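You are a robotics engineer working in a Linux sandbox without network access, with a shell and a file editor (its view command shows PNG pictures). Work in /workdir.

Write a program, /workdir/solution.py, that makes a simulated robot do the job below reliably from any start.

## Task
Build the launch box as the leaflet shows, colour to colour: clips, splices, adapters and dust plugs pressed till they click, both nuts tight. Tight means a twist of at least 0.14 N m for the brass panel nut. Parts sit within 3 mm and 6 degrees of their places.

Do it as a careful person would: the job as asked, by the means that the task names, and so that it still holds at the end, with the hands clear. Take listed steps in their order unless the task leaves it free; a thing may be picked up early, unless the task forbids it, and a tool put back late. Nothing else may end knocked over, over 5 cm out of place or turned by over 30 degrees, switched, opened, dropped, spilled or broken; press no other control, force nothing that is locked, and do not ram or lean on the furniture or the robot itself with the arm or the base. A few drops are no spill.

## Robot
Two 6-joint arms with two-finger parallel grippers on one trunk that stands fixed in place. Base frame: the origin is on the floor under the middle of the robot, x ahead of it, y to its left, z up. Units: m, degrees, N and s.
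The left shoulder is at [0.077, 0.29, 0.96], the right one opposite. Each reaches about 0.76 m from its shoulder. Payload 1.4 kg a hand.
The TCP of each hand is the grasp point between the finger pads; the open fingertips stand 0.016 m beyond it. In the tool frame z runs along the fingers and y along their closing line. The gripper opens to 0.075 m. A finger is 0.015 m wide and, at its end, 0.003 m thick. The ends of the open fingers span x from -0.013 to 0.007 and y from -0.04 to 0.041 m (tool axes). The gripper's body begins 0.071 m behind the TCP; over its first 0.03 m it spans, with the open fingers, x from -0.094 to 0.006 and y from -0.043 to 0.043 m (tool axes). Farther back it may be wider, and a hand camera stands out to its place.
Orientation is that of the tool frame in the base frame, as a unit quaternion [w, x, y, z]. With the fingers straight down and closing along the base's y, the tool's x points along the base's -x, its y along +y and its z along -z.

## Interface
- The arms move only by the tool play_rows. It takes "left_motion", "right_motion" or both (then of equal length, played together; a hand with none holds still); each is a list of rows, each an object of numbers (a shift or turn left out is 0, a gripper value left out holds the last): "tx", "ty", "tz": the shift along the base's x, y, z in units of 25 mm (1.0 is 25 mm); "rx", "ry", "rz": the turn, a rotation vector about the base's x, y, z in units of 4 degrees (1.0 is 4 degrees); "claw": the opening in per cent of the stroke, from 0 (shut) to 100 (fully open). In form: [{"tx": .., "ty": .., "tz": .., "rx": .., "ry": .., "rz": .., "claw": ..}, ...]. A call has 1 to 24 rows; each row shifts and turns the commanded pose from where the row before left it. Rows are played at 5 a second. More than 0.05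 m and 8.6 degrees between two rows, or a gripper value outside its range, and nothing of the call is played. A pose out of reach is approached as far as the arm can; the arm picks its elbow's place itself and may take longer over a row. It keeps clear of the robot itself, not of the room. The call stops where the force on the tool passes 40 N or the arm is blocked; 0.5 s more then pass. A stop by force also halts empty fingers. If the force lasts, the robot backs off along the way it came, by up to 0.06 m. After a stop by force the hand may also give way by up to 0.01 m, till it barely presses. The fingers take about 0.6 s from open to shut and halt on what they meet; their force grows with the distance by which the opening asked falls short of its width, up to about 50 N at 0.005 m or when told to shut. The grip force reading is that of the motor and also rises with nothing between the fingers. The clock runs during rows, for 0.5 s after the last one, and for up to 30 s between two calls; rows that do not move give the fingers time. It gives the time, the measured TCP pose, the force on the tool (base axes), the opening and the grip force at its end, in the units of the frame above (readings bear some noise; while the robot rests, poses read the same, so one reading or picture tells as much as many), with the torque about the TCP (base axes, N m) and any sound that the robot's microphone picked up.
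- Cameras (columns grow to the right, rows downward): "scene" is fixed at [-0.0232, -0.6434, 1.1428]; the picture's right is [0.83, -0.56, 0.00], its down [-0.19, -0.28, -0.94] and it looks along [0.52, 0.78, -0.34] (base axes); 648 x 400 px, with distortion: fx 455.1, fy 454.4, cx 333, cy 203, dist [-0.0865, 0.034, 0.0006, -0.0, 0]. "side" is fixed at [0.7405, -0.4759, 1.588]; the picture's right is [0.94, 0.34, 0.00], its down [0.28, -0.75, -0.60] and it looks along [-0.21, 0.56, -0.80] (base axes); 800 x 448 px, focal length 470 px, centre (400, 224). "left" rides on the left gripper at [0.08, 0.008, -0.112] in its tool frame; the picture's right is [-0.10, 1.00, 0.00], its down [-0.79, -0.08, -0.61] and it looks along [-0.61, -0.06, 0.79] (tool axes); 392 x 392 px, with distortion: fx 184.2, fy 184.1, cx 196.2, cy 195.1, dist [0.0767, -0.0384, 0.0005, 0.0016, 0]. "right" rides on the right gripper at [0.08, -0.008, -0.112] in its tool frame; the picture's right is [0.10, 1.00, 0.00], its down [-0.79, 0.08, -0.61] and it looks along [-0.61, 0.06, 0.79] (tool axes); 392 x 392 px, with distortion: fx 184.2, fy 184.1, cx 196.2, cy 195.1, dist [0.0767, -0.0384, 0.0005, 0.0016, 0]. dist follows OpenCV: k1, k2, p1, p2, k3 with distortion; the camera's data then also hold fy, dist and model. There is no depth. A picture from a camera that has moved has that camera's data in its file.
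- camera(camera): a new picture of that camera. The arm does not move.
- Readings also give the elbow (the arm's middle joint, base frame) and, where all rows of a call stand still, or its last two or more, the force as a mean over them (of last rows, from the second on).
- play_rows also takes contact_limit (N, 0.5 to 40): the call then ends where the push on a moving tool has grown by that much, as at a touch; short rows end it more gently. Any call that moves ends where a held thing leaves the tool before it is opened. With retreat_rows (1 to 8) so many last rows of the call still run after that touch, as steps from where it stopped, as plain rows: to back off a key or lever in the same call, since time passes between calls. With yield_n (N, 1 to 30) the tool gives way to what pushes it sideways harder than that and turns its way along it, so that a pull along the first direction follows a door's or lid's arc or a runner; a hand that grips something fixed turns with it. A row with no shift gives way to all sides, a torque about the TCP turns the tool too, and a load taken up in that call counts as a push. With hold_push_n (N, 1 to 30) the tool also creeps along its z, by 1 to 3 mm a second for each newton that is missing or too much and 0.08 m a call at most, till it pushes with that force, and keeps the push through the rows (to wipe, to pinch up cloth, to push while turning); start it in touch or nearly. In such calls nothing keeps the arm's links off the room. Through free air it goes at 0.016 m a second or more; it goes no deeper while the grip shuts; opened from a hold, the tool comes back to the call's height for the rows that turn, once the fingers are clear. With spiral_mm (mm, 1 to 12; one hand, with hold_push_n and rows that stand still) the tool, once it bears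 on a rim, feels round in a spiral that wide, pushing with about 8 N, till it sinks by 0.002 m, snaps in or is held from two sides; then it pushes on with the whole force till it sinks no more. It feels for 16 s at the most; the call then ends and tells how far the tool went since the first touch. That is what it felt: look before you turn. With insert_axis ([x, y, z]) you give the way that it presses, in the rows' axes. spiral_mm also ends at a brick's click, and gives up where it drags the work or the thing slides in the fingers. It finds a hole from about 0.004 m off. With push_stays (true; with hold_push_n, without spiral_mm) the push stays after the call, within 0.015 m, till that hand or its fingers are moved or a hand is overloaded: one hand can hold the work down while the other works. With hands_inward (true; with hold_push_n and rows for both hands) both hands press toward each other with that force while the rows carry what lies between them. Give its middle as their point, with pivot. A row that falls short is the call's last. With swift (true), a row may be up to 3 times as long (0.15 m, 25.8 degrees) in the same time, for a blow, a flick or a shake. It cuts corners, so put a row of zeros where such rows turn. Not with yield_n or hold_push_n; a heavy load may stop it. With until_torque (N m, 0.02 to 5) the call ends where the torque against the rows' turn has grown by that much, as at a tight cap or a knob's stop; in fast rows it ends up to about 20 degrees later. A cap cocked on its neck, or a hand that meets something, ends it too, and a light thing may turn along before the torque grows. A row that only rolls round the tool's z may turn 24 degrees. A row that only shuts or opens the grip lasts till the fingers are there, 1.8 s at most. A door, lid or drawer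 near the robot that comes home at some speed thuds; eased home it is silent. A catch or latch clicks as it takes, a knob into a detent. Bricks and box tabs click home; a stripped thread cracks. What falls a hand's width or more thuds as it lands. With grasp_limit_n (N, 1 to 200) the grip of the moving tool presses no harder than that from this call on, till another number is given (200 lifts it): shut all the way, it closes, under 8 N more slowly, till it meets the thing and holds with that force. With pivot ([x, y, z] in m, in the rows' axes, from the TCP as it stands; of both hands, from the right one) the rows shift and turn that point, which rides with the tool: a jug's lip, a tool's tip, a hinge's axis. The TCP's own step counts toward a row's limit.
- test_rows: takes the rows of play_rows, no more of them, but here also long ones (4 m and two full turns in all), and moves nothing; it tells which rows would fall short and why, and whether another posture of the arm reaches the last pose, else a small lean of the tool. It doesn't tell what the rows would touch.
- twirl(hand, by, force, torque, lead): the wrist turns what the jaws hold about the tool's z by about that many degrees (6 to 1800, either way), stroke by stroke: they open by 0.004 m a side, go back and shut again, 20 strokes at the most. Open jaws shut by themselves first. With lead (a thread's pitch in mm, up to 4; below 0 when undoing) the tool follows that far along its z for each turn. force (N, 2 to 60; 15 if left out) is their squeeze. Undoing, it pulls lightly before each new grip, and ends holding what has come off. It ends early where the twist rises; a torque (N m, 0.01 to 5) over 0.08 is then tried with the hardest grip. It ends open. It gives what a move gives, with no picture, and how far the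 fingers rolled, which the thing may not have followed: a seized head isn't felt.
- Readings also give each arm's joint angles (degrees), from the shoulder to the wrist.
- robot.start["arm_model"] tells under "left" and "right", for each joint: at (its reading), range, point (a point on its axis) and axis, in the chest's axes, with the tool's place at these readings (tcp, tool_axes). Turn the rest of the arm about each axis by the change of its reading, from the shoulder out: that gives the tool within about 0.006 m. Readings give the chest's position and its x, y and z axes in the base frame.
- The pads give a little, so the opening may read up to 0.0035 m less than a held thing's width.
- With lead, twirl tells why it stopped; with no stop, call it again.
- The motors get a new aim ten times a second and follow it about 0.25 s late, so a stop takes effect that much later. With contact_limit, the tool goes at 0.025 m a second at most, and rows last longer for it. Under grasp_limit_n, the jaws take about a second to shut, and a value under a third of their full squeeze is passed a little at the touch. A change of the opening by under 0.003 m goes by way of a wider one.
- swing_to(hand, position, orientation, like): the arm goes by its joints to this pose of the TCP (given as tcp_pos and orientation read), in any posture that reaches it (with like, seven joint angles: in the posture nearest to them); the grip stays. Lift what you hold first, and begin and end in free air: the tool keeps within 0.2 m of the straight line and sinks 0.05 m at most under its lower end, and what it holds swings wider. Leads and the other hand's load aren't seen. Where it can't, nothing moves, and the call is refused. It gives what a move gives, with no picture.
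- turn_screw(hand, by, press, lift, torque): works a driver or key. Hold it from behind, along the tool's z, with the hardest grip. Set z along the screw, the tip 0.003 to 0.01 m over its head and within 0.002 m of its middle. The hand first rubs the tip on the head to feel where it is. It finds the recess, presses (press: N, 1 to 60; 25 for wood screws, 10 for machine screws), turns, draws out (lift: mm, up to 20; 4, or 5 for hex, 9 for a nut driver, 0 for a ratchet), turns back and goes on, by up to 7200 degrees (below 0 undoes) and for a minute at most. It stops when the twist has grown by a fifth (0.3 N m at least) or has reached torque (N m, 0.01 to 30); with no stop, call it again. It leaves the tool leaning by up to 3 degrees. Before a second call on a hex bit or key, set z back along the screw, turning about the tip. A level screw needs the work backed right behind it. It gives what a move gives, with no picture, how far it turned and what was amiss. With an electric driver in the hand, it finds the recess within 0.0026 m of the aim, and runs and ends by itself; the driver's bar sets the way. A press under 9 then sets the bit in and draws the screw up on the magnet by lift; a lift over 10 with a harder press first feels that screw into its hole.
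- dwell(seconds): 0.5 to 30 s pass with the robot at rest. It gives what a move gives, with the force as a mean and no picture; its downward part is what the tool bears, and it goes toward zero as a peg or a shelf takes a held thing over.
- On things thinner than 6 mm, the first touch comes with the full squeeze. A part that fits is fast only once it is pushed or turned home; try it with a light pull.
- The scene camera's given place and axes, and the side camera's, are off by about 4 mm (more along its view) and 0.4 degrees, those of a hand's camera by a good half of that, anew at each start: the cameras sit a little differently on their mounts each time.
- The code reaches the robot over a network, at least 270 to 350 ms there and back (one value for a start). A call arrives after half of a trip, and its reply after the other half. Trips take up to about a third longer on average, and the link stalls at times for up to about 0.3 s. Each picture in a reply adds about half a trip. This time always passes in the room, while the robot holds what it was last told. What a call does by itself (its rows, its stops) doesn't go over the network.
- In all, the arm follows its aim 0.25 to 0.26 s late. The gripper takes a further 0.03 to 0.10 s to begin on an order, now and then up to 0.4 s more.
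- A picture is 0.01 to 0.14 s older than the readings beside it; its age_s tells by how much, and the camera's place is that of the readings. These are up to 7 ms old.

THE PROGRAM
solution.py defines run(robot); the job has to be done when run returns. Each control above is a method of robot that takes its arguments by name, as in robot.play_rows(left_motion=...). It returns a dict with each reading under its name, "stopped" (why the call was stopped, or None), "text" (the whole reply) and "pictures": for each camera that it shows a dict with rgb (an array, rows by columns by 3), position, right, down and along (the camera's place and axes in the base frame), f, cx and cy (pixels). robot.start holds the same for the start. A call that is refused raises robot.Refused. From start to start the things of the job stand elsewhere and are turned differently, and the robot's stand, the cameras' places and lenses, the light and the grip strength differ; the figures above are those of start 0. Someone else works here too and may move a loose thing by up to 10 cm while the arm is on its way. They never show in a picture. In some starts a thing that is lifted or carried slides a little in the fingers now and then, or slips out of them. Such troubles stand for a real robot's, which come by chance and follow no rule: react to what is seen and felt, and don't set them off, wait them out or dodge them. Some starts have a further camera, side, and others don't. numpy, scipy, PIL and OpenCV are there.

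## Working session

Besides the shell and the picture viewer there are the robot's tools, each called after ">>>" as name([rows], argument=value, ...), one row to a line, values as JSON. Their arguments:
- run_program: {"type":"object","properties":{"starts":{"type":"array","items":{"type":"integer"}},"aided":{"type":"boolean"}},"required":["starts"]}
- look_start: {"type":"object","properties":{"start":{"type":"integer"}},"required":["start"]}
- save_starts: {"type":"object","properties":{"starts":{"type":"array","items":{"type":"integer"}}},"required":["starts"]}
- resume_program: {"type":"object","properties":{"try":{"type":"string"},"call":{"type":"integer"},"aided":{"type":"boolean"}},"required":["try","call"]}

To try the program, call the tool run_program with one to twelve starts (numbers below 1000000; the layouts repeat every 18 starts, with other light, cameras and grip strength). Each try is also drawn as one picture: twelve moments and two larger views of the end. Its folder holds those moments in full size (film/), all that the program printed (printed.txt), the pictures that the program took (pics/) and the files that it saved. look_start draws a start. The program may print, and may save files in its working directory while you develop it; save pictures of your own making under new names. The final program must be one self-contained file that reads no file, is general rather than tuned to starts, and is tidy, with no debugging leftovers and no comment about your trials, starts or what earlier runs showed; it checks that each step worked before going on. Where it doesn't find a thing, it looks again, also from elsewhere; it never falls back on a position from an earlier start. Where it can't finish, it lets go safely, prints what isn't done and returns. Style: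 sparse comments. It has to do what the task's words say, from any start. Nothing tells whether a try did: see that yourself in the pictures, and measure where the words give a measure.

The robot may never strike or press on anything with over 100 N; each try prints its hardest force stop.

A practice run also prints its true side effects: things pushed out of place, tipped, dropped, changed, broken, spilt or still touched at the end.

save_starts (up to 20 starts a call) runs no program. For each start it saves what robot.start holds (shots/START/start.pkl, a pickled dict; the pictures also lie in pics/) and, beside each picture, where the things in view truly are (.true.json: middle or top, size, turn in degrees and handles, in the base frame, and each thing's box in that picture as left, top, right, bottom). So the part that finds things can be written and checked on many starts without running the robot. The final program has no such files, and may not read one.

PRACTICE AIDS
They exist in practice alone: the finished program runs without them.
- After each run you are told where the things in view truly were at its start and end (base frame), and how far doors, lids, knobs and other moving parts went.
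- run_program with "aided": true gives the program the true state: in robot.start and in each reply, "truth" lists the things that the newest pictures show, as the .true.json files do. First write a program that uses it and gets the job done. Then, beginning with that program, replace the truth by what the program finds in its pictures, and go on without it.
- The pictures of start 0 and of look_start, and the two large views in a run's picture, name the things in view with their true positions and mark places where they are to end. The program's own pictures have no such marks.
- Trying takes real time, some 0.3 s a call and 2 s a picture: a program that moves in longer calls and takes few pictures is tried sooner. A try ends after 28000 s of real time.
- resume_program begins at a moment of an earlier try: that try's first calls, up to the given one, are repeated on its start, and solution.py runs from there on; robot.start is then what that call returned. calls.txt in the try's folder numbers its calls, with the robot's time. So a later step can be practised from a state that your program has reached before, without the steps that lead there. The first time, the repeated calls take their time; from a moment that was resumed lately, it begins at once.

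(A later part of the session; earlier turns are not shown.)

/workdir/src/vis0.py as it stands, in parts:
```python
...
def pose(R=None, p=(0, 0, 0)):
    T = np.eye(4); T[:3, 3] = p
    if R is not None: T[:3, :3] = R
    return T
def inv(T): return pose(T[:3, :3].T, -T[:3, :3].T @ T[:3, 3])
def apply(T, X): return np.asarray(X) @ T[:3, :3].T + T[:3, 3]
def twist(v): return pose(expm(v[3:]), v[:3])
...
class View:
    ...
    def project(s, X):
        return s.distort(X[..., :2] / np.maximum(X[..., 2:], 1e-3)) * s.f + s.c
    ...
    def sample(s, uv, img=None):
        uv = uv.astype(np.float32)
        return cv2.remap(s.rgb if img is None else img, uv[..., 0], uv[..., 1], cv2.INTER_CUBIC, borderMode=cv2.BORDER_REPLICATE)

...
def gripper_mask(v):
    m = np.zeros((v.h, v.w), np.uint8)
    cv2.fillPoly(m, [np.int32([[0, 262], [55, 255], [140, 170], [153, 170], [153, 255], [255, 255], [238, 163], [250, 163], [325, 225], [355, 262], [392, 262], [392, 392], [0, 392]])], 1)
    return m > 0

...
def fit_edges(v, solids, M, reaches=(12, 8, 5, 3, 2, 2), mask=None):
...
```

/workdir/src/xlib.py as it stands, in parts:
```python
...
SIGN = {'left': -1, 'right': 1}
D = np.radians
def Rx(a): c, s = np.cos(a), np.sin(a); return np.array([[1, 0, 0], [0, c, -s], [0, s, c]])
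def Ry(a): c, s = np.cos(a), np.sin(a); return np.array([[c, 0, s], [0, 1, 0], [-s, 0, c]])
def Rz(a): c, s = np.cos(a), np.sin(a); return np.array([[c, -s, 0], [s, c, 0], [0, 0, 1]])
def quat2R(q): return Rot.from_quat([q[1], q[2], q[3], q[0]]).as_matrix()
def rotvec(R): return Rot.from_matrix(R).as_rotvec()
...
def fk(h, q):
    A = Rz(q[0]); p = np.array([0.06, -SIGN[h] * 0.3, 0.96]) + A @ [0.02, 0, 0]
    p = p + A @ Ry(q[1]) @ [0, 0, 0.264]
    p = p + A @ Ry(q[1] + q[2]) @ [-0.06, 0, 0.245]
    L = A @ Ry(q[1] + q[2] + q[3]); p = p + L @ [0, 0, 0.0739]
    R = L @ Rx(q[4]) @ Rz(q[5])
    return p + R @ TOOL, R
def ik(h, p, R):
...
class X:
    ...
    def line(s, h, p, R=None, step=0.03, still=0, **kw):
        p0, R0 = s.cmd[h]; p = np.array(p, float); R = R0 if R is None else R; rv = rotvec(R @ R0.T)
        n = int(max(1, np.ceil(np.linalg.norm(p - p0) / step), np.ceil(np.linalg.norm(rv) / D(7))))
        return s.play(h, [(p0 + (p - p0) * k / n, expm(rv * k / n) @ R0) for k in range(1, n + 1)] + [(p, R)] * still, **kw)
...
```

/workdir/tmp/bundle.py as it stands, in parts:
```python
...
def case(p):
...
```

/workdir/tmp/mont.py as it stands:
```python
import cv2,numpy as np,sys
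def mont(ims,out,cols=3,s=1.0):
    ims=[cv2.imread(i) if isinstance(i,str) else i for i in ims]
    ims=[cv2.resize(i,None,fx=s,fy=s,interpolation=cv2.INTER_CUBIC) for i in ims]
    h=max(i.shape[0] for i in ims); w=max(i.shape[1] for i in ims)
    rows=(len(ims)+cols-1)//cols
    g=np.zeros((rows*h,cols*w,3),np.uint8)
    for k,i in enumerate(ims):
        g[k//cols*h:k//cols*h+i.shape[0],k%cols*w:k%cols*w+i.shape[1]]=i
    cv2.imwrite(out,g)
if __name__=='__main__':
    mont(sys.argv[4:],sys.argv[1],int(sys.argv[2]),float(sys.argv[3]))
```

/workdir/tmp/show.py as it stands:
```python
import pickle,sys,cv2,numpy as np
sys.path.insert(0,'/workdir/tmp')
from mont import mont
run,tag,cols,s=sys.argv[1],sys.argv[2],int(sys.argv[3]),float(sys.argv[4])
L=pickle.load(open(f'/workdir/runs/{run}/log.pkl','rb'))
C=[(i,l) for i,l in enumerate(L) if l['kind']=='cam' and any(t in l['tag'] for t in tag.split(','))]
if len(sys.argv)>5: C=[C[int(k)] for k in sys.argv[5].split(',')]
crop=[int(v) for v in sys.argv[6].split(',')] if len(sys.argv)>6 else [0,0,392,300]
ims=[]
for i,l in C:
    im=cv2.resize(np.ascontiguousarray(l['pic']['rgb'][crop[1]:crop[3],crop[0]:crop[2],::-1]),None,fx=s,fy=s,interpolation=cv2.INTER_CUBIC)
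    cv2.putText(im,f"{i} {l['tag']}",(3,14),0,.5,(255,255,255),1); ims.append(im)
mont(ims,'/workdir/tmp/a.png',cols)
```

>>> run_program(starts=[0,3,9,12,13,17], aided=true)

```text
start 0: the program ran to its end; ended at 306 s after 169 calls; force stops 0; side effects: none; picture: runs/005_start0/film.png
truly, at the start (base frame, m): launch case middle [0.587, 0.083, 0.769], turned -80.0 degrees; yellow launch spool middle [0.39, 0.32, 0.753], turned 154.0 degrees; orange launch spool middle [0.405, 0.473, 0.753], turned -49.0 degrees; port panel middle [0.585, 0.349, 0.754], turned -135.0 degrees; hub clip middle [0.38, 0.238, 0.746], turned 68.0 degrees; hub clip middle [0.39, 0.155, 0.746], turned -101.0 degrees; mechanical splice middle [0.399, -0.186, 0.743], turned 56.0 degrees; mechanical splice middle [0.444, 0.084, 0.743], turned 27.0 degrees; brass panel nut middle [0.469, -0.077, 0.749], turned -30.0 degrees; brass panel nut middle [0.392, -0.131, 0.749], turned -114.0 degrees; blue panel adapter middle [0.708, -0.075, 0.753], turned 51.0 degrees; blue dust plug middle [0.393, 0.051, 0.75], turned -171.0 degrees; green panel adapter middle [0.471, 0.137, 0.753], turned 31.0 degrees; green dust plug middle [0.417, -0.323, 0.75], turned 64.0 degrees; beige panel adapter middle [0.7, 0.007, 0.753], turned 86.0 degrees; beige dust plug middle [0.655, -0.247, 0.75], turned 67.0 degrees
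truly, at the end (base frame, m): launch case middle [0.587, 0.083, 0.769], turned -80.0 degrees; yellow launch spool middle [0.39, 0.32, 0.753], turned 154.0 degrees; orange launch spool middle [0.405, 0.473, 0.753], turned -49.0 degrees; port panel middle [0.585, 0.349, 0.754], turned -135.0 degrees; hub clip middle [0.38, 0.238, 0.746], turned 68.0 degrees; hub clip middle [0.39, 0.155, 0.746], turned -101.0 degrees; mechanical splice middle [0.399, -0.186, 0.743], turned 56.0 degrees; mechanical splice middle [0.444, 0.084, 0.743], turned 27.0 degrees; brass panel nut middle [0.469, -0.077, 0.749], turned -30.0 degrees; brass panel nut middle [0.392, -0.131, 0.749], turned -114.0 degrees; blue panel adapter middle [0.708, -0.075, 0.753], turned 51.0 degrees; blue dust plug middle [0.393, 0.051, 0.75], turned -171.0 degrees; green panel adapter middle [0.471, 0.137, 0.753], turned 31.0 degrees; green dust plug middle [0.417, -0.323, 0.75], turned 64.0 degrees; beige panel adapter middle [0.7, 0.007, 0.753], turned 86.0 degrees; beige dust plug middle [0.655, -0.247, 0.75], turned 67.0 degrees
0 0.0
10 0.0081
25 0.0189
50 0.0369
75 0.0561
100 0.075
real 292.03278493881226

start 3: the program ran to its end; ended at 272 s after 153 calls; force stops 0; side effects: none; picture: runs/005_start3/film.png
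truly, at the start (base frame, m): launch case middle [0.561, 0.094, 0.769], turned -8.0 degrees; yellow launch spool middle [0.335, 0.336, 0.753], turned 124.0 degrees; orange launch spool middle [0.425, 0.232, 0.753], turned 128.0 degrees; port panel middle [0.578, 0.399, 0.754], turned -66.0 degrees; hub clip middle [0.585, -0.029, 0.746], turned 170.0 degrees; hub clip middle [0.343, 0.261, 0.746], turned 174.0 degrees; mechanical splice middle [0.56, -0.343, 0.743], turned 131.0 degrees; mechanical splice middle [0.626, -0.041, 0.743], turned 123.0 degrees; brass panel nut middle [0.393, 0.094, 0.749], turned -73.0 degrees; brass panel nut middle [0.404, -0.323, 0.749], turned 6.0 degrees; blue panel adapter middle [0.406, -0.225, 0.753], turned -90.0 degrees; blue dust plug middle [0.354, -0.186, 0.75], turned -177.0 degrees; green panel adapter middle [0.337, -0.125, 0.753], turned 77.0 degrees; green dust plug middle [0.437, -0.01, 0.75], turned 157.0 degrees; beige panel adapter middle [0.572, -0.12, 0.753], turned 78.0 degrees; beige dust plug middle [0.684, -0.201, 0.75], turned 123.0 degrees
truly, at the end (base frame, m): launch case middle [0.561, 0.094, 0.769], turned -8.0 degrees; yellow launch spool middle [0.335, 0.336, 0.753], turned 124.0 degrees; orange launch spool middle [0.425, 0.232, 0.753], turned 128.0 degrees; port panel middle [0.578, 0.399, 0.754], turned -66.0 degrees; hub clip middle [0.585, -0.029, 0.746], turned 170.0 degrees; hub clip middle [0.343, 0.261, 0.746], turned 174.0 degrees; mechanical splice middle [0.56, -0.343, 0.743], turned 131.0 degrees; mechanical splice middle [0.626, -0.041, 0.743], turned 123.0 degrees; brass panel nut middle [0.393, 0.094, 0.749], turned -73.0 degrees; brass panel nut middle [0.404, -0.323, 0.749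], turned 6.0 degrees; blue panel adapter middle [0.406, -0.225, 0.753], turned -90.0 degrees; blue dust plug middle [0.354, -0.186, 0.75], turned -177.0 degrees; green panel adapter middle [0.337, -0.125, 0.753], turned 77.0 degrees; green dust plug middle [0.437, -0.01, 0.75], turned 157.0 degrees; beige panel adapter middle [0.572, -0.12, 0.753], turned 78.0 degrees; beige dust plug middle [0.684, -0.201, 0.75], turned 123.0 degrees
0 0.0
10 0.0079
25 0.0191
50 0.0371
75 0.056
100 0.0751
real 260.6111490726471

start 9: the program ran to its end; ended at 285 s after 157 calls; force stops 0; side effects: none; picture: runs/005_start9/film.png
truly, at the start (base frame, m): launch case middle [0.552, 0.169, 0.769], turned -91.0 degrees; yellow launch spool middle [0.514, 0.467, 0.753], turned -14.0 degrees; orange launch spool middle [0.414, 0.471, 0.753], turned -16.0 degrees; port panel middle [0.742, 0.482, 0.754], turned -91.0 degrees; hub clip middle [0.639, 0.336, 0.746], turned 86.0 degrees; hub clip middle [0.701, 0.243, 0.746], turned 23.0 degrees; mechanical splice middle [0.697, 0.271, 0.743], turned -36.0 degrees; mechanical splice middle [0.451, 0.23, 0.743], turned -103.0 degrees; brass panel nut middle [0.415, -0.066, 0.749], turned -17.0 degrees; brass panel nut middle [0.468, 0.005, 0.749], turned -102.0 degrees; blue panel adapter middle [0.398, -0.017, 0.753], turned 25.0 degrees; blue dust plug middle [0.658, 0.128, 0.75], turned -91.0 degrees; green panel adapter middle [0.397, -0.18, 0.753], turned -52.0 degrees; green dust plug middle [0.731, -0.085, 0.75], turned -109.0 degrees; beige panel adapter middle [0.671, -0.117, 0.753], turned -170.0 degrees; beige dust plug middle [0.727, 0.005, 0.75], turned 53.0 degrees
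truly, at the end (base frame, m): launch case middle [0.552, 0.169, 0.769], turned -91.0 degrees; yellow launch spool middle [0.514, 0.467, 0.753], turned -14.0 degrees; orange launch spool middle [0.414, 0.471, 0.753], turned -16.0 degrees; port panel middle [0.742, 0.482, 0.754], turned -91.0 degrees; hub clip middle [0.639, 0.336, 0.746], turned 86.0 degrees; hub clip middle [0.701, 0.243, 0.746], turned 23.0 degrees; mechanical splice middle [0.697, 0.271, 0.743], turned -36.0 degrees; mechanical splice middle [0.451, 0.23, 0.743], turned -103.0 degrees; brass panel nut middle [0.415, -0.066, 0.749], turned -17.0 degrees; brass panel nut middle [0.468, 0.005, 0.749], turned -102.0 degrees; blue panel adapter middle [0.398, -0.017, 0.753], turned 25.0 degrees; blue dust plug middle [0.658, 0.128, 0.75], turned -91.0 degrees; green panel adapter middle [0.397, -0.18, 0.753], turned -52.0 degrees; green dust plug middle [0.731, -0.085, 0.75], turned -109.0 degrees; beige panel adapter middle [0.671, -0.117, 0.753], turned -170.0 degrees; beige dust plug middle [0.727, 0.005, 0.75], turned 53.0 degrees
0 0.0
10 0.0079
25 0.019
50 0.037
75 0.0559
100 0.0749
real 271.8719265460968

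start 12: the program ran to its end; ended at 283 s after 155 calls; force stops 0; side effects: none; picture: runs/005_start12/film.png
truly, at the start (base frame, m): launch case middle [0.543, -0.053, 0.769], turned -88.0 degrees; yellow launch spool middle [0.466, 0.258, 0.753], turned 67.0 degrees; orange launch spool middle [0.424, 0.153, 0.753], turned 1.0 degrees; port panel middle [0.631, 0.211, 0.754], turned -93.0 degrees; hub clip middle [0.434, -0.196, 0.746], turned 129.0 degrees; hub clip middle [0.656, -0.102, 0.746], turned -20.0 degrees; mechanical splice middle [0.413, -0.03, 0.743], turned -43.0 degrees; mechanical splice middle [0.638, -0.221, 0.743], turned -17.0 degrees; brass panel nut middle [0.526, -0.423, 0.749], turned -49.0 degrees; brass panel nut middle [0.39, -0.401, 0.749], turned -115.0 degrees; blue panel adapter middle [0.392, -0.314, 0.753], turned 48.0 degrees; blue dust plug middle [0.558, -0.21, 0.757], turned -172.0 degrees; green panel adapter middle [0.626, -0.295, 0.753], turned 11.0 degrees; green dust plug middle [0.448, -0.388, 0.75], turned -169.0 degrees; beige panel adapter middle [0.456, -0.271, 0.753], turned 38.0 degrees; beige dust plug middle [0.441, -0.329, 0.75], turned -41.0 degrees
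truly, at the end (base frame, m): launch case middle [0.543, -0.053, 0.769], turned -88.0 degrees; yellow launch spool middle [0.466, 0.258, 0.753], turned 67.0 degrees; orange launch spool middle [0.424, 0.153, 0.753], turned 1.0 degrees; port panel middle [0.631, 0.211, 0.754], turned -93.0 degrees; hub clip middle [0.434, -0.196, 0.746], turned 129.0 degrees; hub clip middle [0.656, -0.102, 0.746], turned -20.0 degrees; mechanical splice middle [0.413, -0.03, 0.743], turned -43.0 degrees; mechanical splice middle [0.638, -0.221, 0.743], turned -17.0 degrees; brass panel nut middle [0.526, -0.423, 0.749], turned -49.0 degrees; brass panel nut middle [0.39, -0.401, 0.749], turned -115.0 degrees; blue panel adapter middle [0.392, -0.314, 0.753], turned 48.0 degrees; blue dust plug middle [0.558, -0.21, 0.757], turned -172.0 degrees; green panel adapter middle [0.626, -0.295, 0.753], turned 11.0 degrees; green dust plug middle [0.448, -0.388, 0.75], turned -169.0 degrees; beige panel adapter middle [0.456, -0.271, 0.753], turned 38.0 degrees; beige dust plug middle [0.441, -0.329, 0.75], turned -41.0 degrees
0 0.0
10 0.008
25 0.0189
50 0.0371
75 0.056
100 0.0749
real 272.1285607814789

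start 13: the program ran to its end; ended at 269 s after 151 calls; force stops 0; side effects: none; picture: runs/005_start13/film.png
truly, at the start (base frame, m): launch case middle [0.571, 0.042, 0.769], turned 69.0 degrees; yellow launch spool middle [0.411, 0.316, 0.753], turned 31.0 degrees; orange launch spool middle [0.355, 0.145, 0.753], turned -29.0 degrees; port panel middle [0.616, 0.367, 0.754], turned 119.0 degrees; hub clip middle [0.434, -0.064, 0.746], turned -174.0 degrees; hub clip middle [0.339, 0.247, 0.746], turned 76.0 degrees; mechanical splice middle [0.533, -0.112, 0.743], turned 48.0 degrees; mechanical splice middle [0.642, -0.18, 0.743], turned -44.0 degrees; brass panel nut middle [0.335, -0.173, 0.749], turned 19.0 degrees; brass panel nut middle [0.433, -0.121, 0.749], turned -175.0 degrees; blue panel adapter middle [0.515, -0.157, 0.759], turned 92.0 degrees; blue dust plug middle [0.47, -0.361, 0.75], turned 147.0 degrees; green panel adapter middle [0.375, -0.344, 0.753], turned -73.0 degrees; green dust plug middle [0.347, -0.21, 0.75], turned -105.0 degrees; beige panel adapter middle [0.645, -0.244, 0.753], turned -149.0 degrees; beige dust plug middle [0.381, -0.172, 0.75], turned 114.0 degrees
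truly, at the end (base frame, m): launch case middle [0.571, 0.042, 0.769], turned 69.0 degrees; yellow launch spool middle [0.411, 0.316, 0.753], turned 31.0 degrees; orange launch spool middle [0.355, 0.145, 0.753], turned -29.0 degrees; port panel middle [0.616, 0.367, 0.754], turned 119.0 degrees; hub clip middle [0.434, -0.064, 0.746], turned -174.0 degrees; hub clip middle [0.339, 0.247, 0.746], turned 76.0 degrees; mechanical splice middle [0.533, -0.112, 0.743], turned 48.0 degrees; mechanical splice middle [0.642, -0.18, 0.743], turned -44.0 degrees; brass panel nut middle [0.335, -0.173, 0.749], turned 19.0 degrees; brass panel nut middle [0.433, -0.121, 0.749], turned -175.0 degrees; blue panel adapter middle [0.515, -0.157, 0.759], turned 92.0 degrees; blue dust plug middle [0.47, -0.361, 0.75], turned 147.0 degrees; green panel adapter middle [0.375, -0.344, 0.753], turned -73.0 degrees; green dust plug middle [0.347, -0.21, 0.75], turned -105.0 degrees; beige panel adapter middle [0.645, -0.244, 0.753], turned -149.0 degrees; beige dust plug middle [0.381, -0.172, 0.75], turned 114.0 degrees
0 0.0
10 0.0081
25 0.0189
50 0.0369
75 0.0561
100 0.075
real 256.7816917896271

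start 17: the program ran to its end; ended at 282 s after 152 calls; force stops 0; side effects: none; picture: runs/005_start17/film.png
truly, at the start (base frame, m): launch case middle [0.515, -0.039, 0.769], turned -90.0 degrees; yellow launch spool middle [0.36, 0.109, 0.753], turned -115.0 degrees; orange launch spool middle [0.386, -0.017, 0.753], turned 63.0 degrees; port panel middle [0.515, 0.288, 0.754], turned 45.0 degrees; hub clip middle [0.318, -0.006, 0.746], turned 97.0 degrees; hub clip middle [0.485, 0.125, 0.746], turned -111.0 degrees; mechanical splice middle [0.623, -0.039, 0.743], turned -35.0 degrees; mechanical splice middle [0.411, -0.326, 0.743], turned -47.0 degrees; brass panel nut middle [0.628, -0.188, 0.749], turned -143.0 degrees; brass panel nut middle [0.636, -0.248, 0.749], turned -84.0 degrees; blue panel adapter middle [0.492, -0.332, 0.759], turned 86.0 degrees; blue dust plug middle [0.389, -0.171, 0.75], turned 43.0 degrees; green panel adapter middle [0.492, -0.282, 0.759], turned 165.0 degrees; green dust plug middle [0.578, -0.377, 0.75], turned 69.0 degrees; beige panel adapter middle [0.425, -0.176, 0.753], turned 11.0 degrees; beige dust plug middle [0.371, -0.414, 0.75], turned -82.0 degrees
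truly, at the end (base frame, m): launch case middle [0.515, -0.039, 0.769], turned -90.0 degrees; yellow launch spool middle [0.36, 0.109, 0.753], turned -115.0 degrees; orange launch spool middle [0.386, -0.017, 0.753], turned 63.0 degrees; port panel middle [0.515, 0.288, 0.754], turned 45.0 degrees; hub clip middle [0.318, -0.006, 0.746], turned 97.0 degrees; hub clip middle [0.485, 0.125, 0.746], turned -111.0 degrees; mechanical splice middle [0.623, -0.039, 0.743], turned -35.0 degrees; mechanical splice middle [0.411, -0.326, 0.743], turned -47.0 degrees; brass panel nut middle [0.628, -0.188, 0.749], turned -143.0 degrees; brass panel nut middle [0.636, -0.248, 0.749], turned -84.0 degrees; blue panel adapter middle [0.492, -0.332, 0.759], turned 86.0 degrees; blue dust plug middle [0.389, -0.171, 0.75], turned 43.0 degrees; green panel adapter middle [0.492, -0.282, 0.759], turned 165.0 degrees; green dust plug middle [0.578, -0.377, 0.75], turned 69.0 degrees; beige panel adapter middle [0.425, -0.176, 0.753], turned 11.0 degrees; beige dust plug middle [0.371, -0.414, 0.75], turned -82.0 degrees
0 0.0
10 0.008
25 0.0189
50 0.0371
75 0.056
100 0.0749
real 265.6413700580597
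```

```bash
cd /workdir; ls -la --time-style=full-iso runs/005*/log.pkl | awk '{print $7,$9}'; python3 tmp/show.py 005_start0 hand,claw 3 1.5 1,2,3,4,5,7 0,0,392,300
```

```text
18:34:47.928371941 runs/005_start0/log.pkl
18:34:28.508371122 runs/005_start12/log.pkl
18:34:12.020370426 runs/005_start13/log.pkl
18:34:58.052372368 runs/005_start17/log.pkl
18:34:16.772370627 runs/005_start3/log.pkl
18:35:05.980372702 runs/005_start9/log.pkl
```

View /workdir/tmp/a.png

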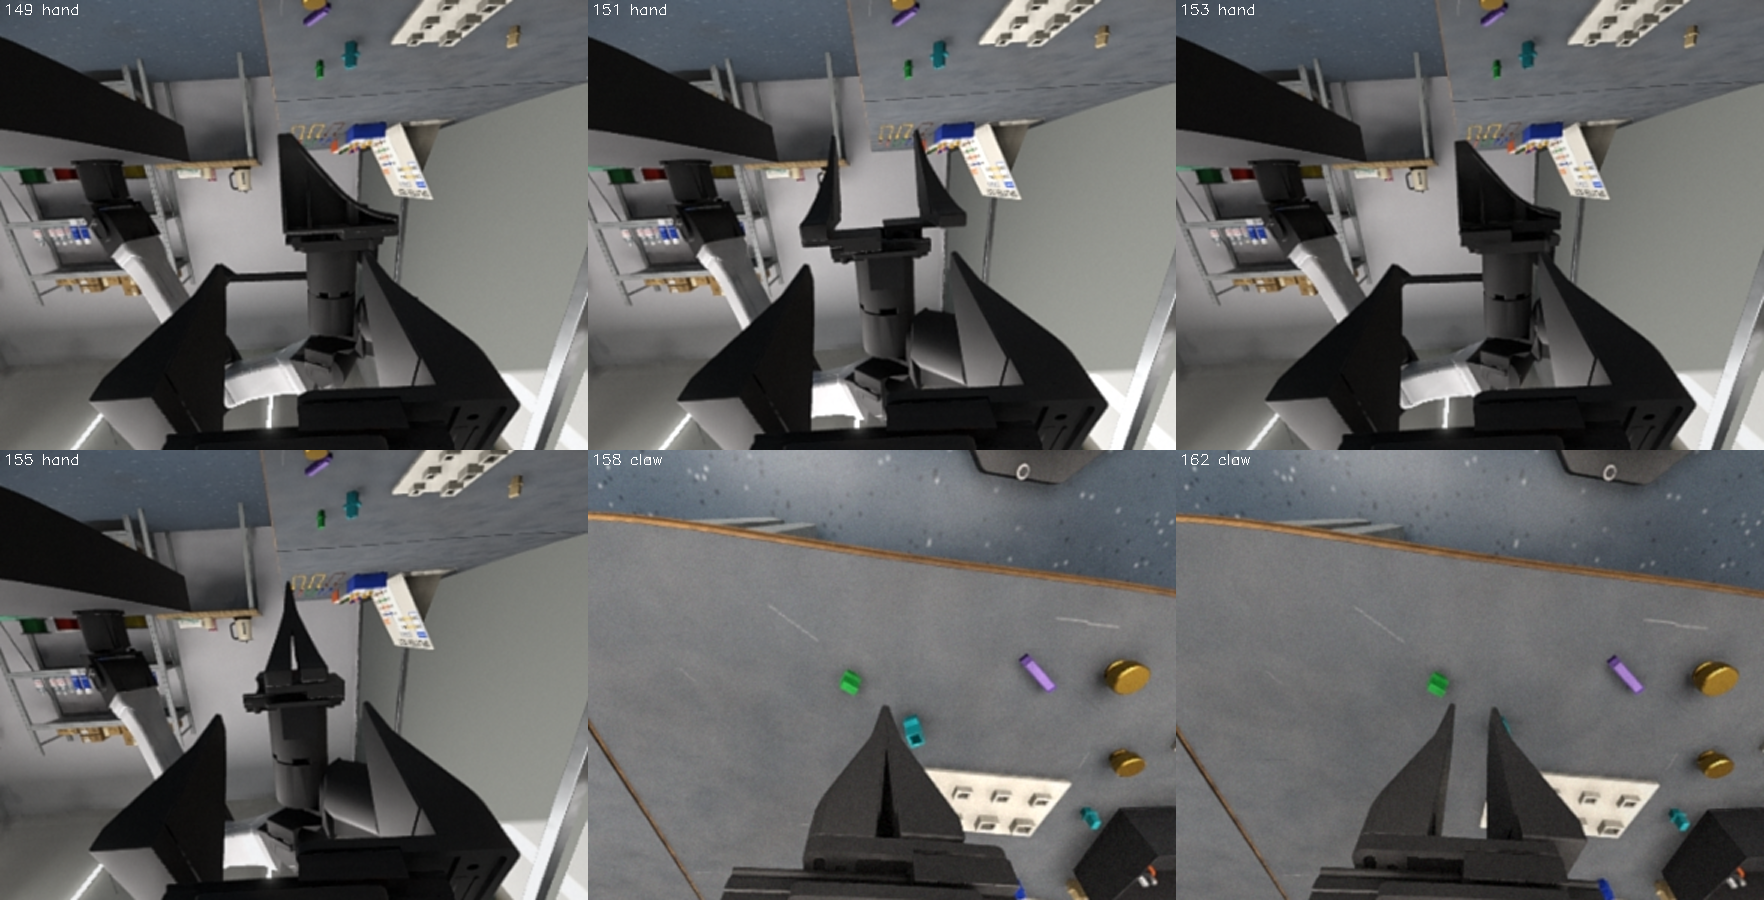

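```bash
cd /workdir/tmp; cat > t8.py <<'E'
from bundle import *
L=pickle.load(open('/workdir/runs/005_start0/log.pkl','rb'))
out=[]
for i,ax,off in((149,0,.04),(153,0,0.0),(151,1,0),(155,1,0)):
    l=L[i]; v=View(l['pic']); r=l['r']; T=pose(quat2R(r['right_orientation']),r['right_tcp_pos']); M=inv(v.T)@T
    o=inv(M)[:3,3]
    a,z=np.meshgrid(np.arange(-110,110,.5),np.arange(-150,40,.5))
    X=np.stack([a,0*a+off*1e3*np.sign(o[1]),z] if ax==0 else [0*a,a,z],-1)*1e-3
    im=np.uint8(255*(np.clip(v.sample(v.project(apply(M,X))),0,255)/255)**.6)[...,::-1].copy(); im=cv2.resize(im,None,fx=2,fy=2)
    for g in range(-100,101,20): cv2.line(im,((g+110)*4,0),((g+110)*4,800),(0,0,255) if g==0 else (0,200,255),1)
    for g in range(-140,41,20): cv2.line(im,(0,(g+150)*4),(900,(g+150)*4),(0,0,255) if g==0 else (0,200,255),1)
    out.append(im)
mont(out,'a.png',2,.8)
E
python3 t8.py
cat > t9.py <<'E'
from bundle import *
par=pickle.load(open('casepar.pkl','rb')); par.update(dz=3.3,ud=5,uy=-14)
pickle.dump(par,open('casepar.pkl','wb'))
S=case(par); out={}
for s in (0,3,9,12,13,17):
    L=pickle.load(open(f'/workdir/runs/005_start{s}/log.pkl','rb')); O=[]
    t=[t for l in L if l['kind']=='cam' for t in l['truth'] if t['name']=='launch case'][0]; W=pose(Rz(D(t['yaw'])),[*t['centre'][:2],.74])
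    prev={}
    for i,l in enumerate(L):
        if l['kind']=='cam' and l['tag'].startswith('cal'):
            v=View(l['pic']); mk=gripper_mask(v); best=None
            for E in [np.eye(4)]+([prev[l['h']]] if l['h'] in prev else []):
                M,(P,N,m,w,r)=fit_edges(v,S,inv(v.T@E)@W,mask=mk,reaches=(14,10,7,5,3,2,2))
                sc=((abs(r)<.5)&(w>0)).mean()
                if best is None or sc>best[0]: best=sc,M,len(r)
            sc,M,n=best
            if sc>.55: prev[l['h']]=inv(v.T)@W@inv(M)
            O.append(dict(i=i,h=l['h'],tag=l['tag'],sc=sc,n=n,M=M,W=W,T=v.T,r=l['r'],cmd=L[i-1]['cmd']))
    print(s,np.round([o['sc'] for o in O],1)); out[s]=O
pickle.dump(out,open('cal.pkl','wb'))
E
time python3 t9.py
```

```text
0 [0.8 0.9 0.8 0.9 0.9 0.9 0.9 0.9 0.8 0.8 0.8 0.9 0.9 0.8 0.8 0.9 0.9 0.9
 0.9 0.9 0.9 0.9 0.9 0.9 0.8 0.9 0.9 0.8 0.9 0.9 0.8 0.9 0.8 0.9 0.9 0.9
 0.9 0.9 0.8 0.9 0.9 0.9 0.9 0.9 0.9 0.9 0.9 0.9 0.9 0.8 0.9 0.9 0.8 0.8
 0.8 0.9 0.9 0.9 0.9 0.9 0.8 0.8]
3 [0.8 0.8 0.9 0.9 0.9 0.9 0.8 0.9 0.9 0.8 0.9 0.9 0.8 0.9 0.9 0.9 0.8 0.8
 0.9 0.9 0.9 0.8 0.8 0.9 0.8 0.9 0.9 0.9 0.8 0.8 0.8 0.8 0.8 0.9 0.7 0.8
 0.8 0.2 0.9 0.3 0.2 0.8 0.8 0.8 0.8 0.8 0.7 0.2 0.3 0.9 0.8 0.8 0.2 0.8
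 0.8 0.8 0.8 0.8 0.3 0.3 0.2 0.1]
9 [0.9 0.8 0.7 0.9 0.8 0.8 0.8 0.9 0.9 0.9 0.9 0.9 0.7 0.7 0.9 0.8 0.9 0.9
 0.9 0.8 0.8 0.9 0.9 0.9 0.8 0.9 0.9 0.7 0.7 0.8 0.8 0.8 0.9 0.9 0.9 0.9
 0.9 0.8 0.8 0.8 0.9 0.9 0.9 0.9 0.9 0.8 0.9 0.8 0.9 0.9 0.9 0.9 0.9 0.9
 0.9 0.8 0.8 0.8 0.8 0.9 0.9 0.9]
12 [0.9 0.8 0.8 0.9 0.9 0.9 0.9 0.9 0.8 0.8 0.8 0.8 0.9 0.8 0.8 0.9 0.9 0.9
 0.9 0.1 0.2 0.9 0.9 0.9 0.3 0.2 0.9 0.8 0.9 0.9 0.9 0.8 0.9 0.9 0.9 0.9
 0.9 0.9 0.9 0.9 0.9 0.9 0.8 0.9 0.9 0.9 0.8 0.9 0.9 0.9 0.8 0.9 0.9 0.8
 0.8 0.9 0.3 0.8 0.9 0.9 0.8 0.9]
13 [0.8 0.9 0.9 0.9 0.7 0.8 0.7 0.8 0.9 0.9 0.9 0.8 0.9 0.9 0.9 0.7 0.9 0.9
 0.9 0.9 0.9 0.8 0.8 0.8 0.9 0.9 0.9 0.9 0.9 0.9 0.9 0.8 0.2 0.9 0.3 0.8
 0.8 0.9 0.3 0.3 0.3 0.9 0.9 0.9 0.9 0.8 0.8 0.9 0.9 0.8 0.2 0.3 0.2 0.2
 0.3 0.3 0.9 0.9 0.8 0.8 0.9 0.9]
17 [0.8 0.8 0.9 0.7 0.7 0.8 0.8 0.7 0.7 0.8 0.9 0.9 0.8 0.8 0.9 0.8 0.8 0.8
 0.8 0.8 0.8 0.7 0.8 0.8 0.8 0.9 0.9 0.7 0.8 0.8 0.7 0.8 0.8 0.9 0.6 0.9
 0.9 0.9 0.8 0.9 0.8 0.9 0.9 0.8 0.9 0.8 0.8 0.8 0.9 0.9 0.9 0.8 0.9 0.9
 0.9 0.8 0.8 0.8 0.7 0.9 0.9 0.8]
real	4m57.034s
user	4m55.959s
sys	0m0.227s
```

View /workdir/tmp/a.png

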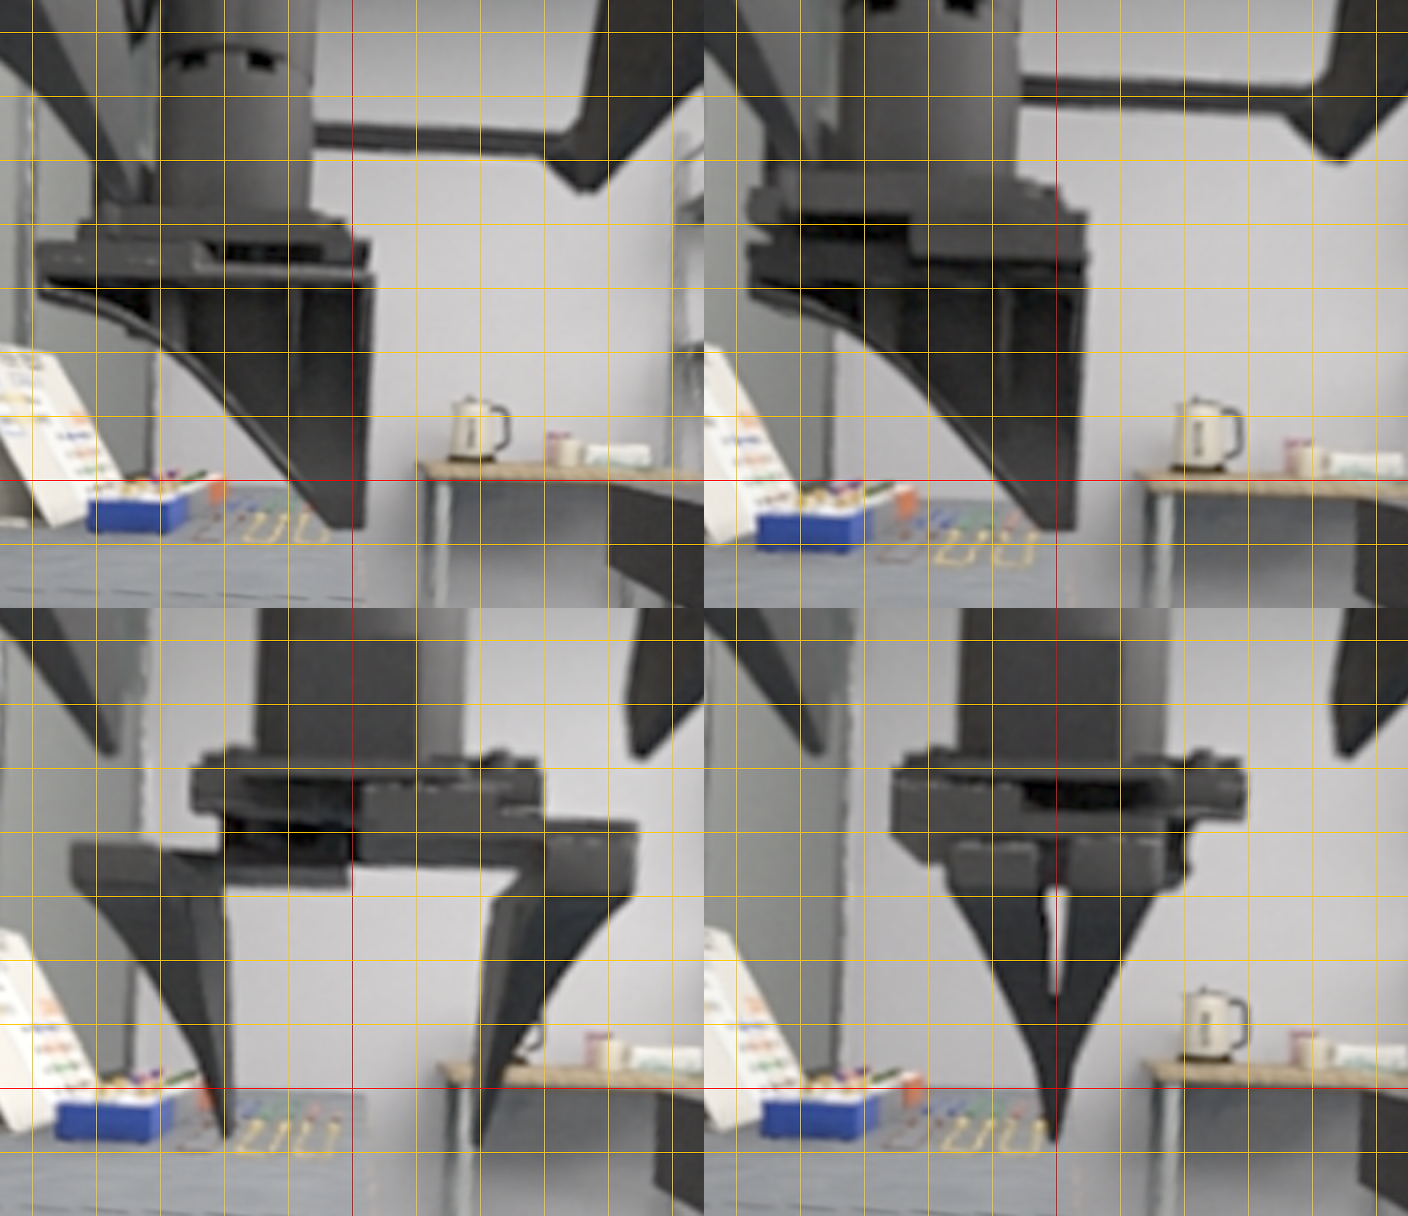

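```bash
cd /workdir/tmp
cat > t10.py <<'E'
from bundle import *
from scipy.optimize import least_squares
np.set_printoptions(precision=2,suppress=True,linewidth=200)
out=pickle.load(open('cal.pkl','rb'))
def frames(h,q):
    A=Rz(q[0]); p0=np.array([.06,-SIGN[h]*.3,.96]); p1=p0+A@[.02,0,0]; p2=p1+A@Ry(q[1])@[0,0,.264]; p3=p2+A@Ry(q[1]+q[2])@[-.06,0,.245]
    L=A@Ry(q[1]+q[2]+q[3]); p4=p3+L@[0,0,.0739]; R=L@Rx(q[4])@Rz(q[5])
    return [p0,p1,p2,p3,p4,p4],[A[:,2],A[:,1],A[:,1],A[:,1],L[:,0],R[:,2]],R
def grav(h,q):
    P,Z,R=frames(h,q)
    ms=[(1,1.47,(P[1]+P[2])/2),(2,.98,(P[2]+P[3])/2),(3,.47,(P[3]+P[4])/2),(4,.4,P[4]+R@[0,0,.03]),(5,.7,P[4]+R@[0.005,0,.085])]
    return np.array([sum(Z[j]@np.cross(c-P[j],[0,0,-9.81*m]) for k,m,c in ms if k>=j) for j in range(6)])
def prep(s,h):
    O=[o for o in out[s] if o['h']==h and o['sc']>.65]
    for o in O:
        r=o['r']; o['Tt']=pose(quat2R(r[h+'_orientation']),r[h+'_tcp_pos']); o['q']=ik(h,o['Tt'][:3,3],o['Tt'][:3,:3]); o['g']=grav(h,o['q']); o['e']=ik(h,*o['cmd'])-o['q']
    C=[inv(o['Tt'])@o['T'] for o in O]; C=pose(Rot.from_matrix([c[:3,:3] for c in C]).mean().as_matrix(),np.mean([c[:3,3] for c in C],0))
    for o in O:
        o['Tt']=o['T']@inv(C); o['q']=ik(h,o['Tt'][:3,3],o['Tt'][:3,:3])
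    return O,C
TC=pose(None,[0,0,0])
def resid(x,O,C,h,use):
    W=pose(Rz(x[2]*.01745),[x[0]*1e-3,x[1]*1e-3,0]); out=[]
    mount=twist(np.r_[x[3:6]*1e-3,D(x[6:9])])
    for o in O:
        q=o['q']+D(x[9:15])+D(x[15:21])*o['g']*('g' in use)+D(x[21:27])*np.tanh(o['g']/.05)*('b' in use)+D(x[27:33])*np.tanh(o['e']/D(.1))*('d' in use)
        p,R=fk(h,q); Tt=o['W']@W@inv(o['M'])@inv(mount)@inv(C)
        out.append(np.r_[(Tt[:3,3]-p)*1e3,np.degrees(rotvec(Tt[:3,:3]@R.T))*4])
    return np.r_[np.ravel(out),x[:3]/[.3,.3,.3]*.5,x[3:6]/2*.5,x[6:9]/.3*.5,x[9:]*.05]
if __name__=='__main__':
  for s in out:
    for h in SIGN:
        O,C=prep(s,h)
        for use in('','g','gb','gbd'):
            r=least_squares(resid,np.zeros(33),args=(O,C,h,use),loss='soft_l1',max_nfev=15); e=r.fun[:6*len(O)].reshape(-1,6)
            print(s,h,len(O),use,'rms',np.sqrt((e**2).mean(0))/[1,1,1,4,4,4],end=' | ' if use!='gbd' else '\n')
        x=r.x; print('    mount',x[3:9],'off',x[9:15],'flex',x[15:21],'play',x[21:27],'dir',x[27:])
    if s==9: break
E
time python3 t10.py
```

```text
0 left 31  rms [0.83 1.21 0.86 0.22 0.17 0.22] | 0 left 31 g rms [0.74 1.28 0.75 0.19 0.16 0.22] | 0 left 31 gb rms [0.74 1.28 0.75 0.19 0.16 0.22] | 0 left 31 gbd rms [0.58 0.43 0.69 0.2  0.15 0.11]
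    mount [ 1.08 -0.4  -1.86 -0.2   0.18  0.06] off [ 0.02 -0.25  0.36 -2.56 -1.09 -3.69] flex [-0.    0.04  0.    0.04 -0.5  -0.09] play [-0.   -0.25  0.36  0.03  0.04  0.05] dir [-0.17 -0.02  0.   -0.   -0.06 -0.04]
0 right 31  rms [1.05 1.25 0.97 0.13 0.14 0.21] | 0 right 31 g rms [0.98 1.16 0.88 0.13 0.15 0.2 ] | 0 right 31 gb rms [0.98 1.16 0.88 0.13 0.15 0.2 ] | 0 right 31 gbd rms [0.68 0.71 0.86 0.12 0.14 0.15]
    mount [-0.79 -0.8  -0.3  -0.48  0.08  0.1 ] off [-0.05  0.35 -1.3   0.44  0.06 -1.04] flex [-0.   -0.    0.41 -0.12 -0.48  2.69] play [ 0.    0.33 -1.3  -0.44  0.1   0.  ] dir [-0.16 -0.04 -0.01 -0.01 -0.08  0.01]
3 left 31  rms [0.85 1.23 1.03 0.21 0.1  0.16] | 3 left 31 g rms [0.65 1.19 0.99 0.18 0.11 0.15] | 3 left 31 gb rms [0.65 1.14 0.97 0.19 0.11 0.15] | 3 left 31 gbd rms [0.48 0.8  0.91 0.17 0.1  0.11]
    mount [-1.96 -2.24 -1.53 -0.13  0.14  0.21] off [-0.04  0.06 -0.47  0.71 -0.55 -1.4 ] flex [ 0.    0.03  0.11  0.25  0.   -1.21] play [-0.    0.06 -0.48  0.12  0.11  0.26] dir [-0.18 -0.05  0.    0.01 -0.04 -0.03]
3 right 21  rms [1.3  1.11 0.97 0.18 0.18 0.17] | 3 right 21 g rms [1.26 1.13 0.77 0.21 0.19 0.17] | 3 right 21 gb rms [1.26 1.12 0.77 0.2  0.19 0.17] | 3 right 21 gbd rms [0.91 0.63 0.83 0.22 0.18 0.16]
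    mount [ 0.08 -0.22 -1.7  -0.36  0.13  0.09] off [-0.67  0.8  -0.71  0.93 -0.16 -0.86] flex [ 0.   -0.03  0.12  0.11 -0.29  0.06] play [ 0.    0.79 -0.71  1.36  0.07  0.04] dir [-0.17 -0.01  0.05  0.02 -0.06 -0.03]
9 left 31  rms [0.76 1.27 0.68 0.23 0.23 0.19] | 9 left 31 g rms [0.69 1.33 0.69 0.22 0.19 0.19] | 9 left 31 gb rms [0.75 1.21 0.68 0.2  0.17 0.17] | 9 left 31 gbd rms [0.68 0.65 0.64 0.18 0.19 0.09]
    mount [0.89 0.14 0.14 0.23 0.25 0.12] off [-0.03 -0.03  0.23 -0.91 -0.4  -2.24] flex [ 0.    0.01  0.05 -0.08 -0.97  2.63] play [-0.   -0.03  0.23  0.15  0.17 -0.07] dir [-0.17 -0.03 -0.03 -0.04 -0.05 -0.07]
9 right 31  rms [1.21 1.28 0.99 0.15 0.16 0.25] | 9 right 31 g rms [1.19 1.33 0.97 0.14 0.16 0.24] | 9 right 31 gb rms [1.21 1.3  0.96 0.14 0.16 0.23] | 9 right 31 gbd rms [0.63 0.67 0.91 0.12 0.17 0.17]
    mount [ 2.84  0.78 -0.83 -0.06  0.23  0.03] off [-0.22 -0.14  0.1  -0.86 -1.41  1.63] flex [ 0.    0.01  0.12 -0.05  0.28 -1.11] play [ 0.   -0.14  0.1  -1.18  0.05  0.07] dir [-0.17 -0.04 -0.   -0.02 -0.04 -0.04]
real	0m34.380s
user	0m34.043s
sys	0m0.154s
```

```bash
cd /workdir/tmp
cat > t11.py <<'E'
from bundle import *
out=pickle.load(open('cal.pkl','rb')); best={}
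for s in out:
    L=pickle.load(open(f'/workdir/runs/005_start{s}/log.pkl','rb'))
    for o in out[s]:
        if o['sc']<.65: continue
        l=L[o['i']]; v=View(l['pic']); M=o['M']@inv(o['W']); mk=gripper_mask(v); c=inv(M)[:3,3]
        for t in l['truth']:
            X=apply(M,t['centre']); u=v.project(X)
            if X[2]>.03 and (u>28).all() and (u<364).all() and not mk[int(u[1])+15,int(u[0])]:
                e=c-t['centre']; el=np.degrees(np.arcsin(e[2]/np.linalg.norm(e)))
                n=int(np.clip(184*.022/X[2],10,27))
                best.setdefault(t['name'].split()[-1],[]).append((X[2]*(1+el/60),cv2.resize(np.uint8(255*(v.rgb[int(u[1])-n:int(u[1])+n,int(u[0])-n:int(u[0])+n,::-1]/255)**.7),(200,200),interpolation=cv2.INTER_CUBIC)[::-1,::-1]))
ims=[]
for k in('adapter','adapter2','plug','plug2','splice','clip','nut'):
    B=sorted(best[k.strip('2')],key=lambda b:b[0]); ims+=[b[1] for b in (B[9:18] if '2' in k else B[:9])]
mont(ims,'a.png',9)
E
python3 t11.py
```

```text
(no output)
```

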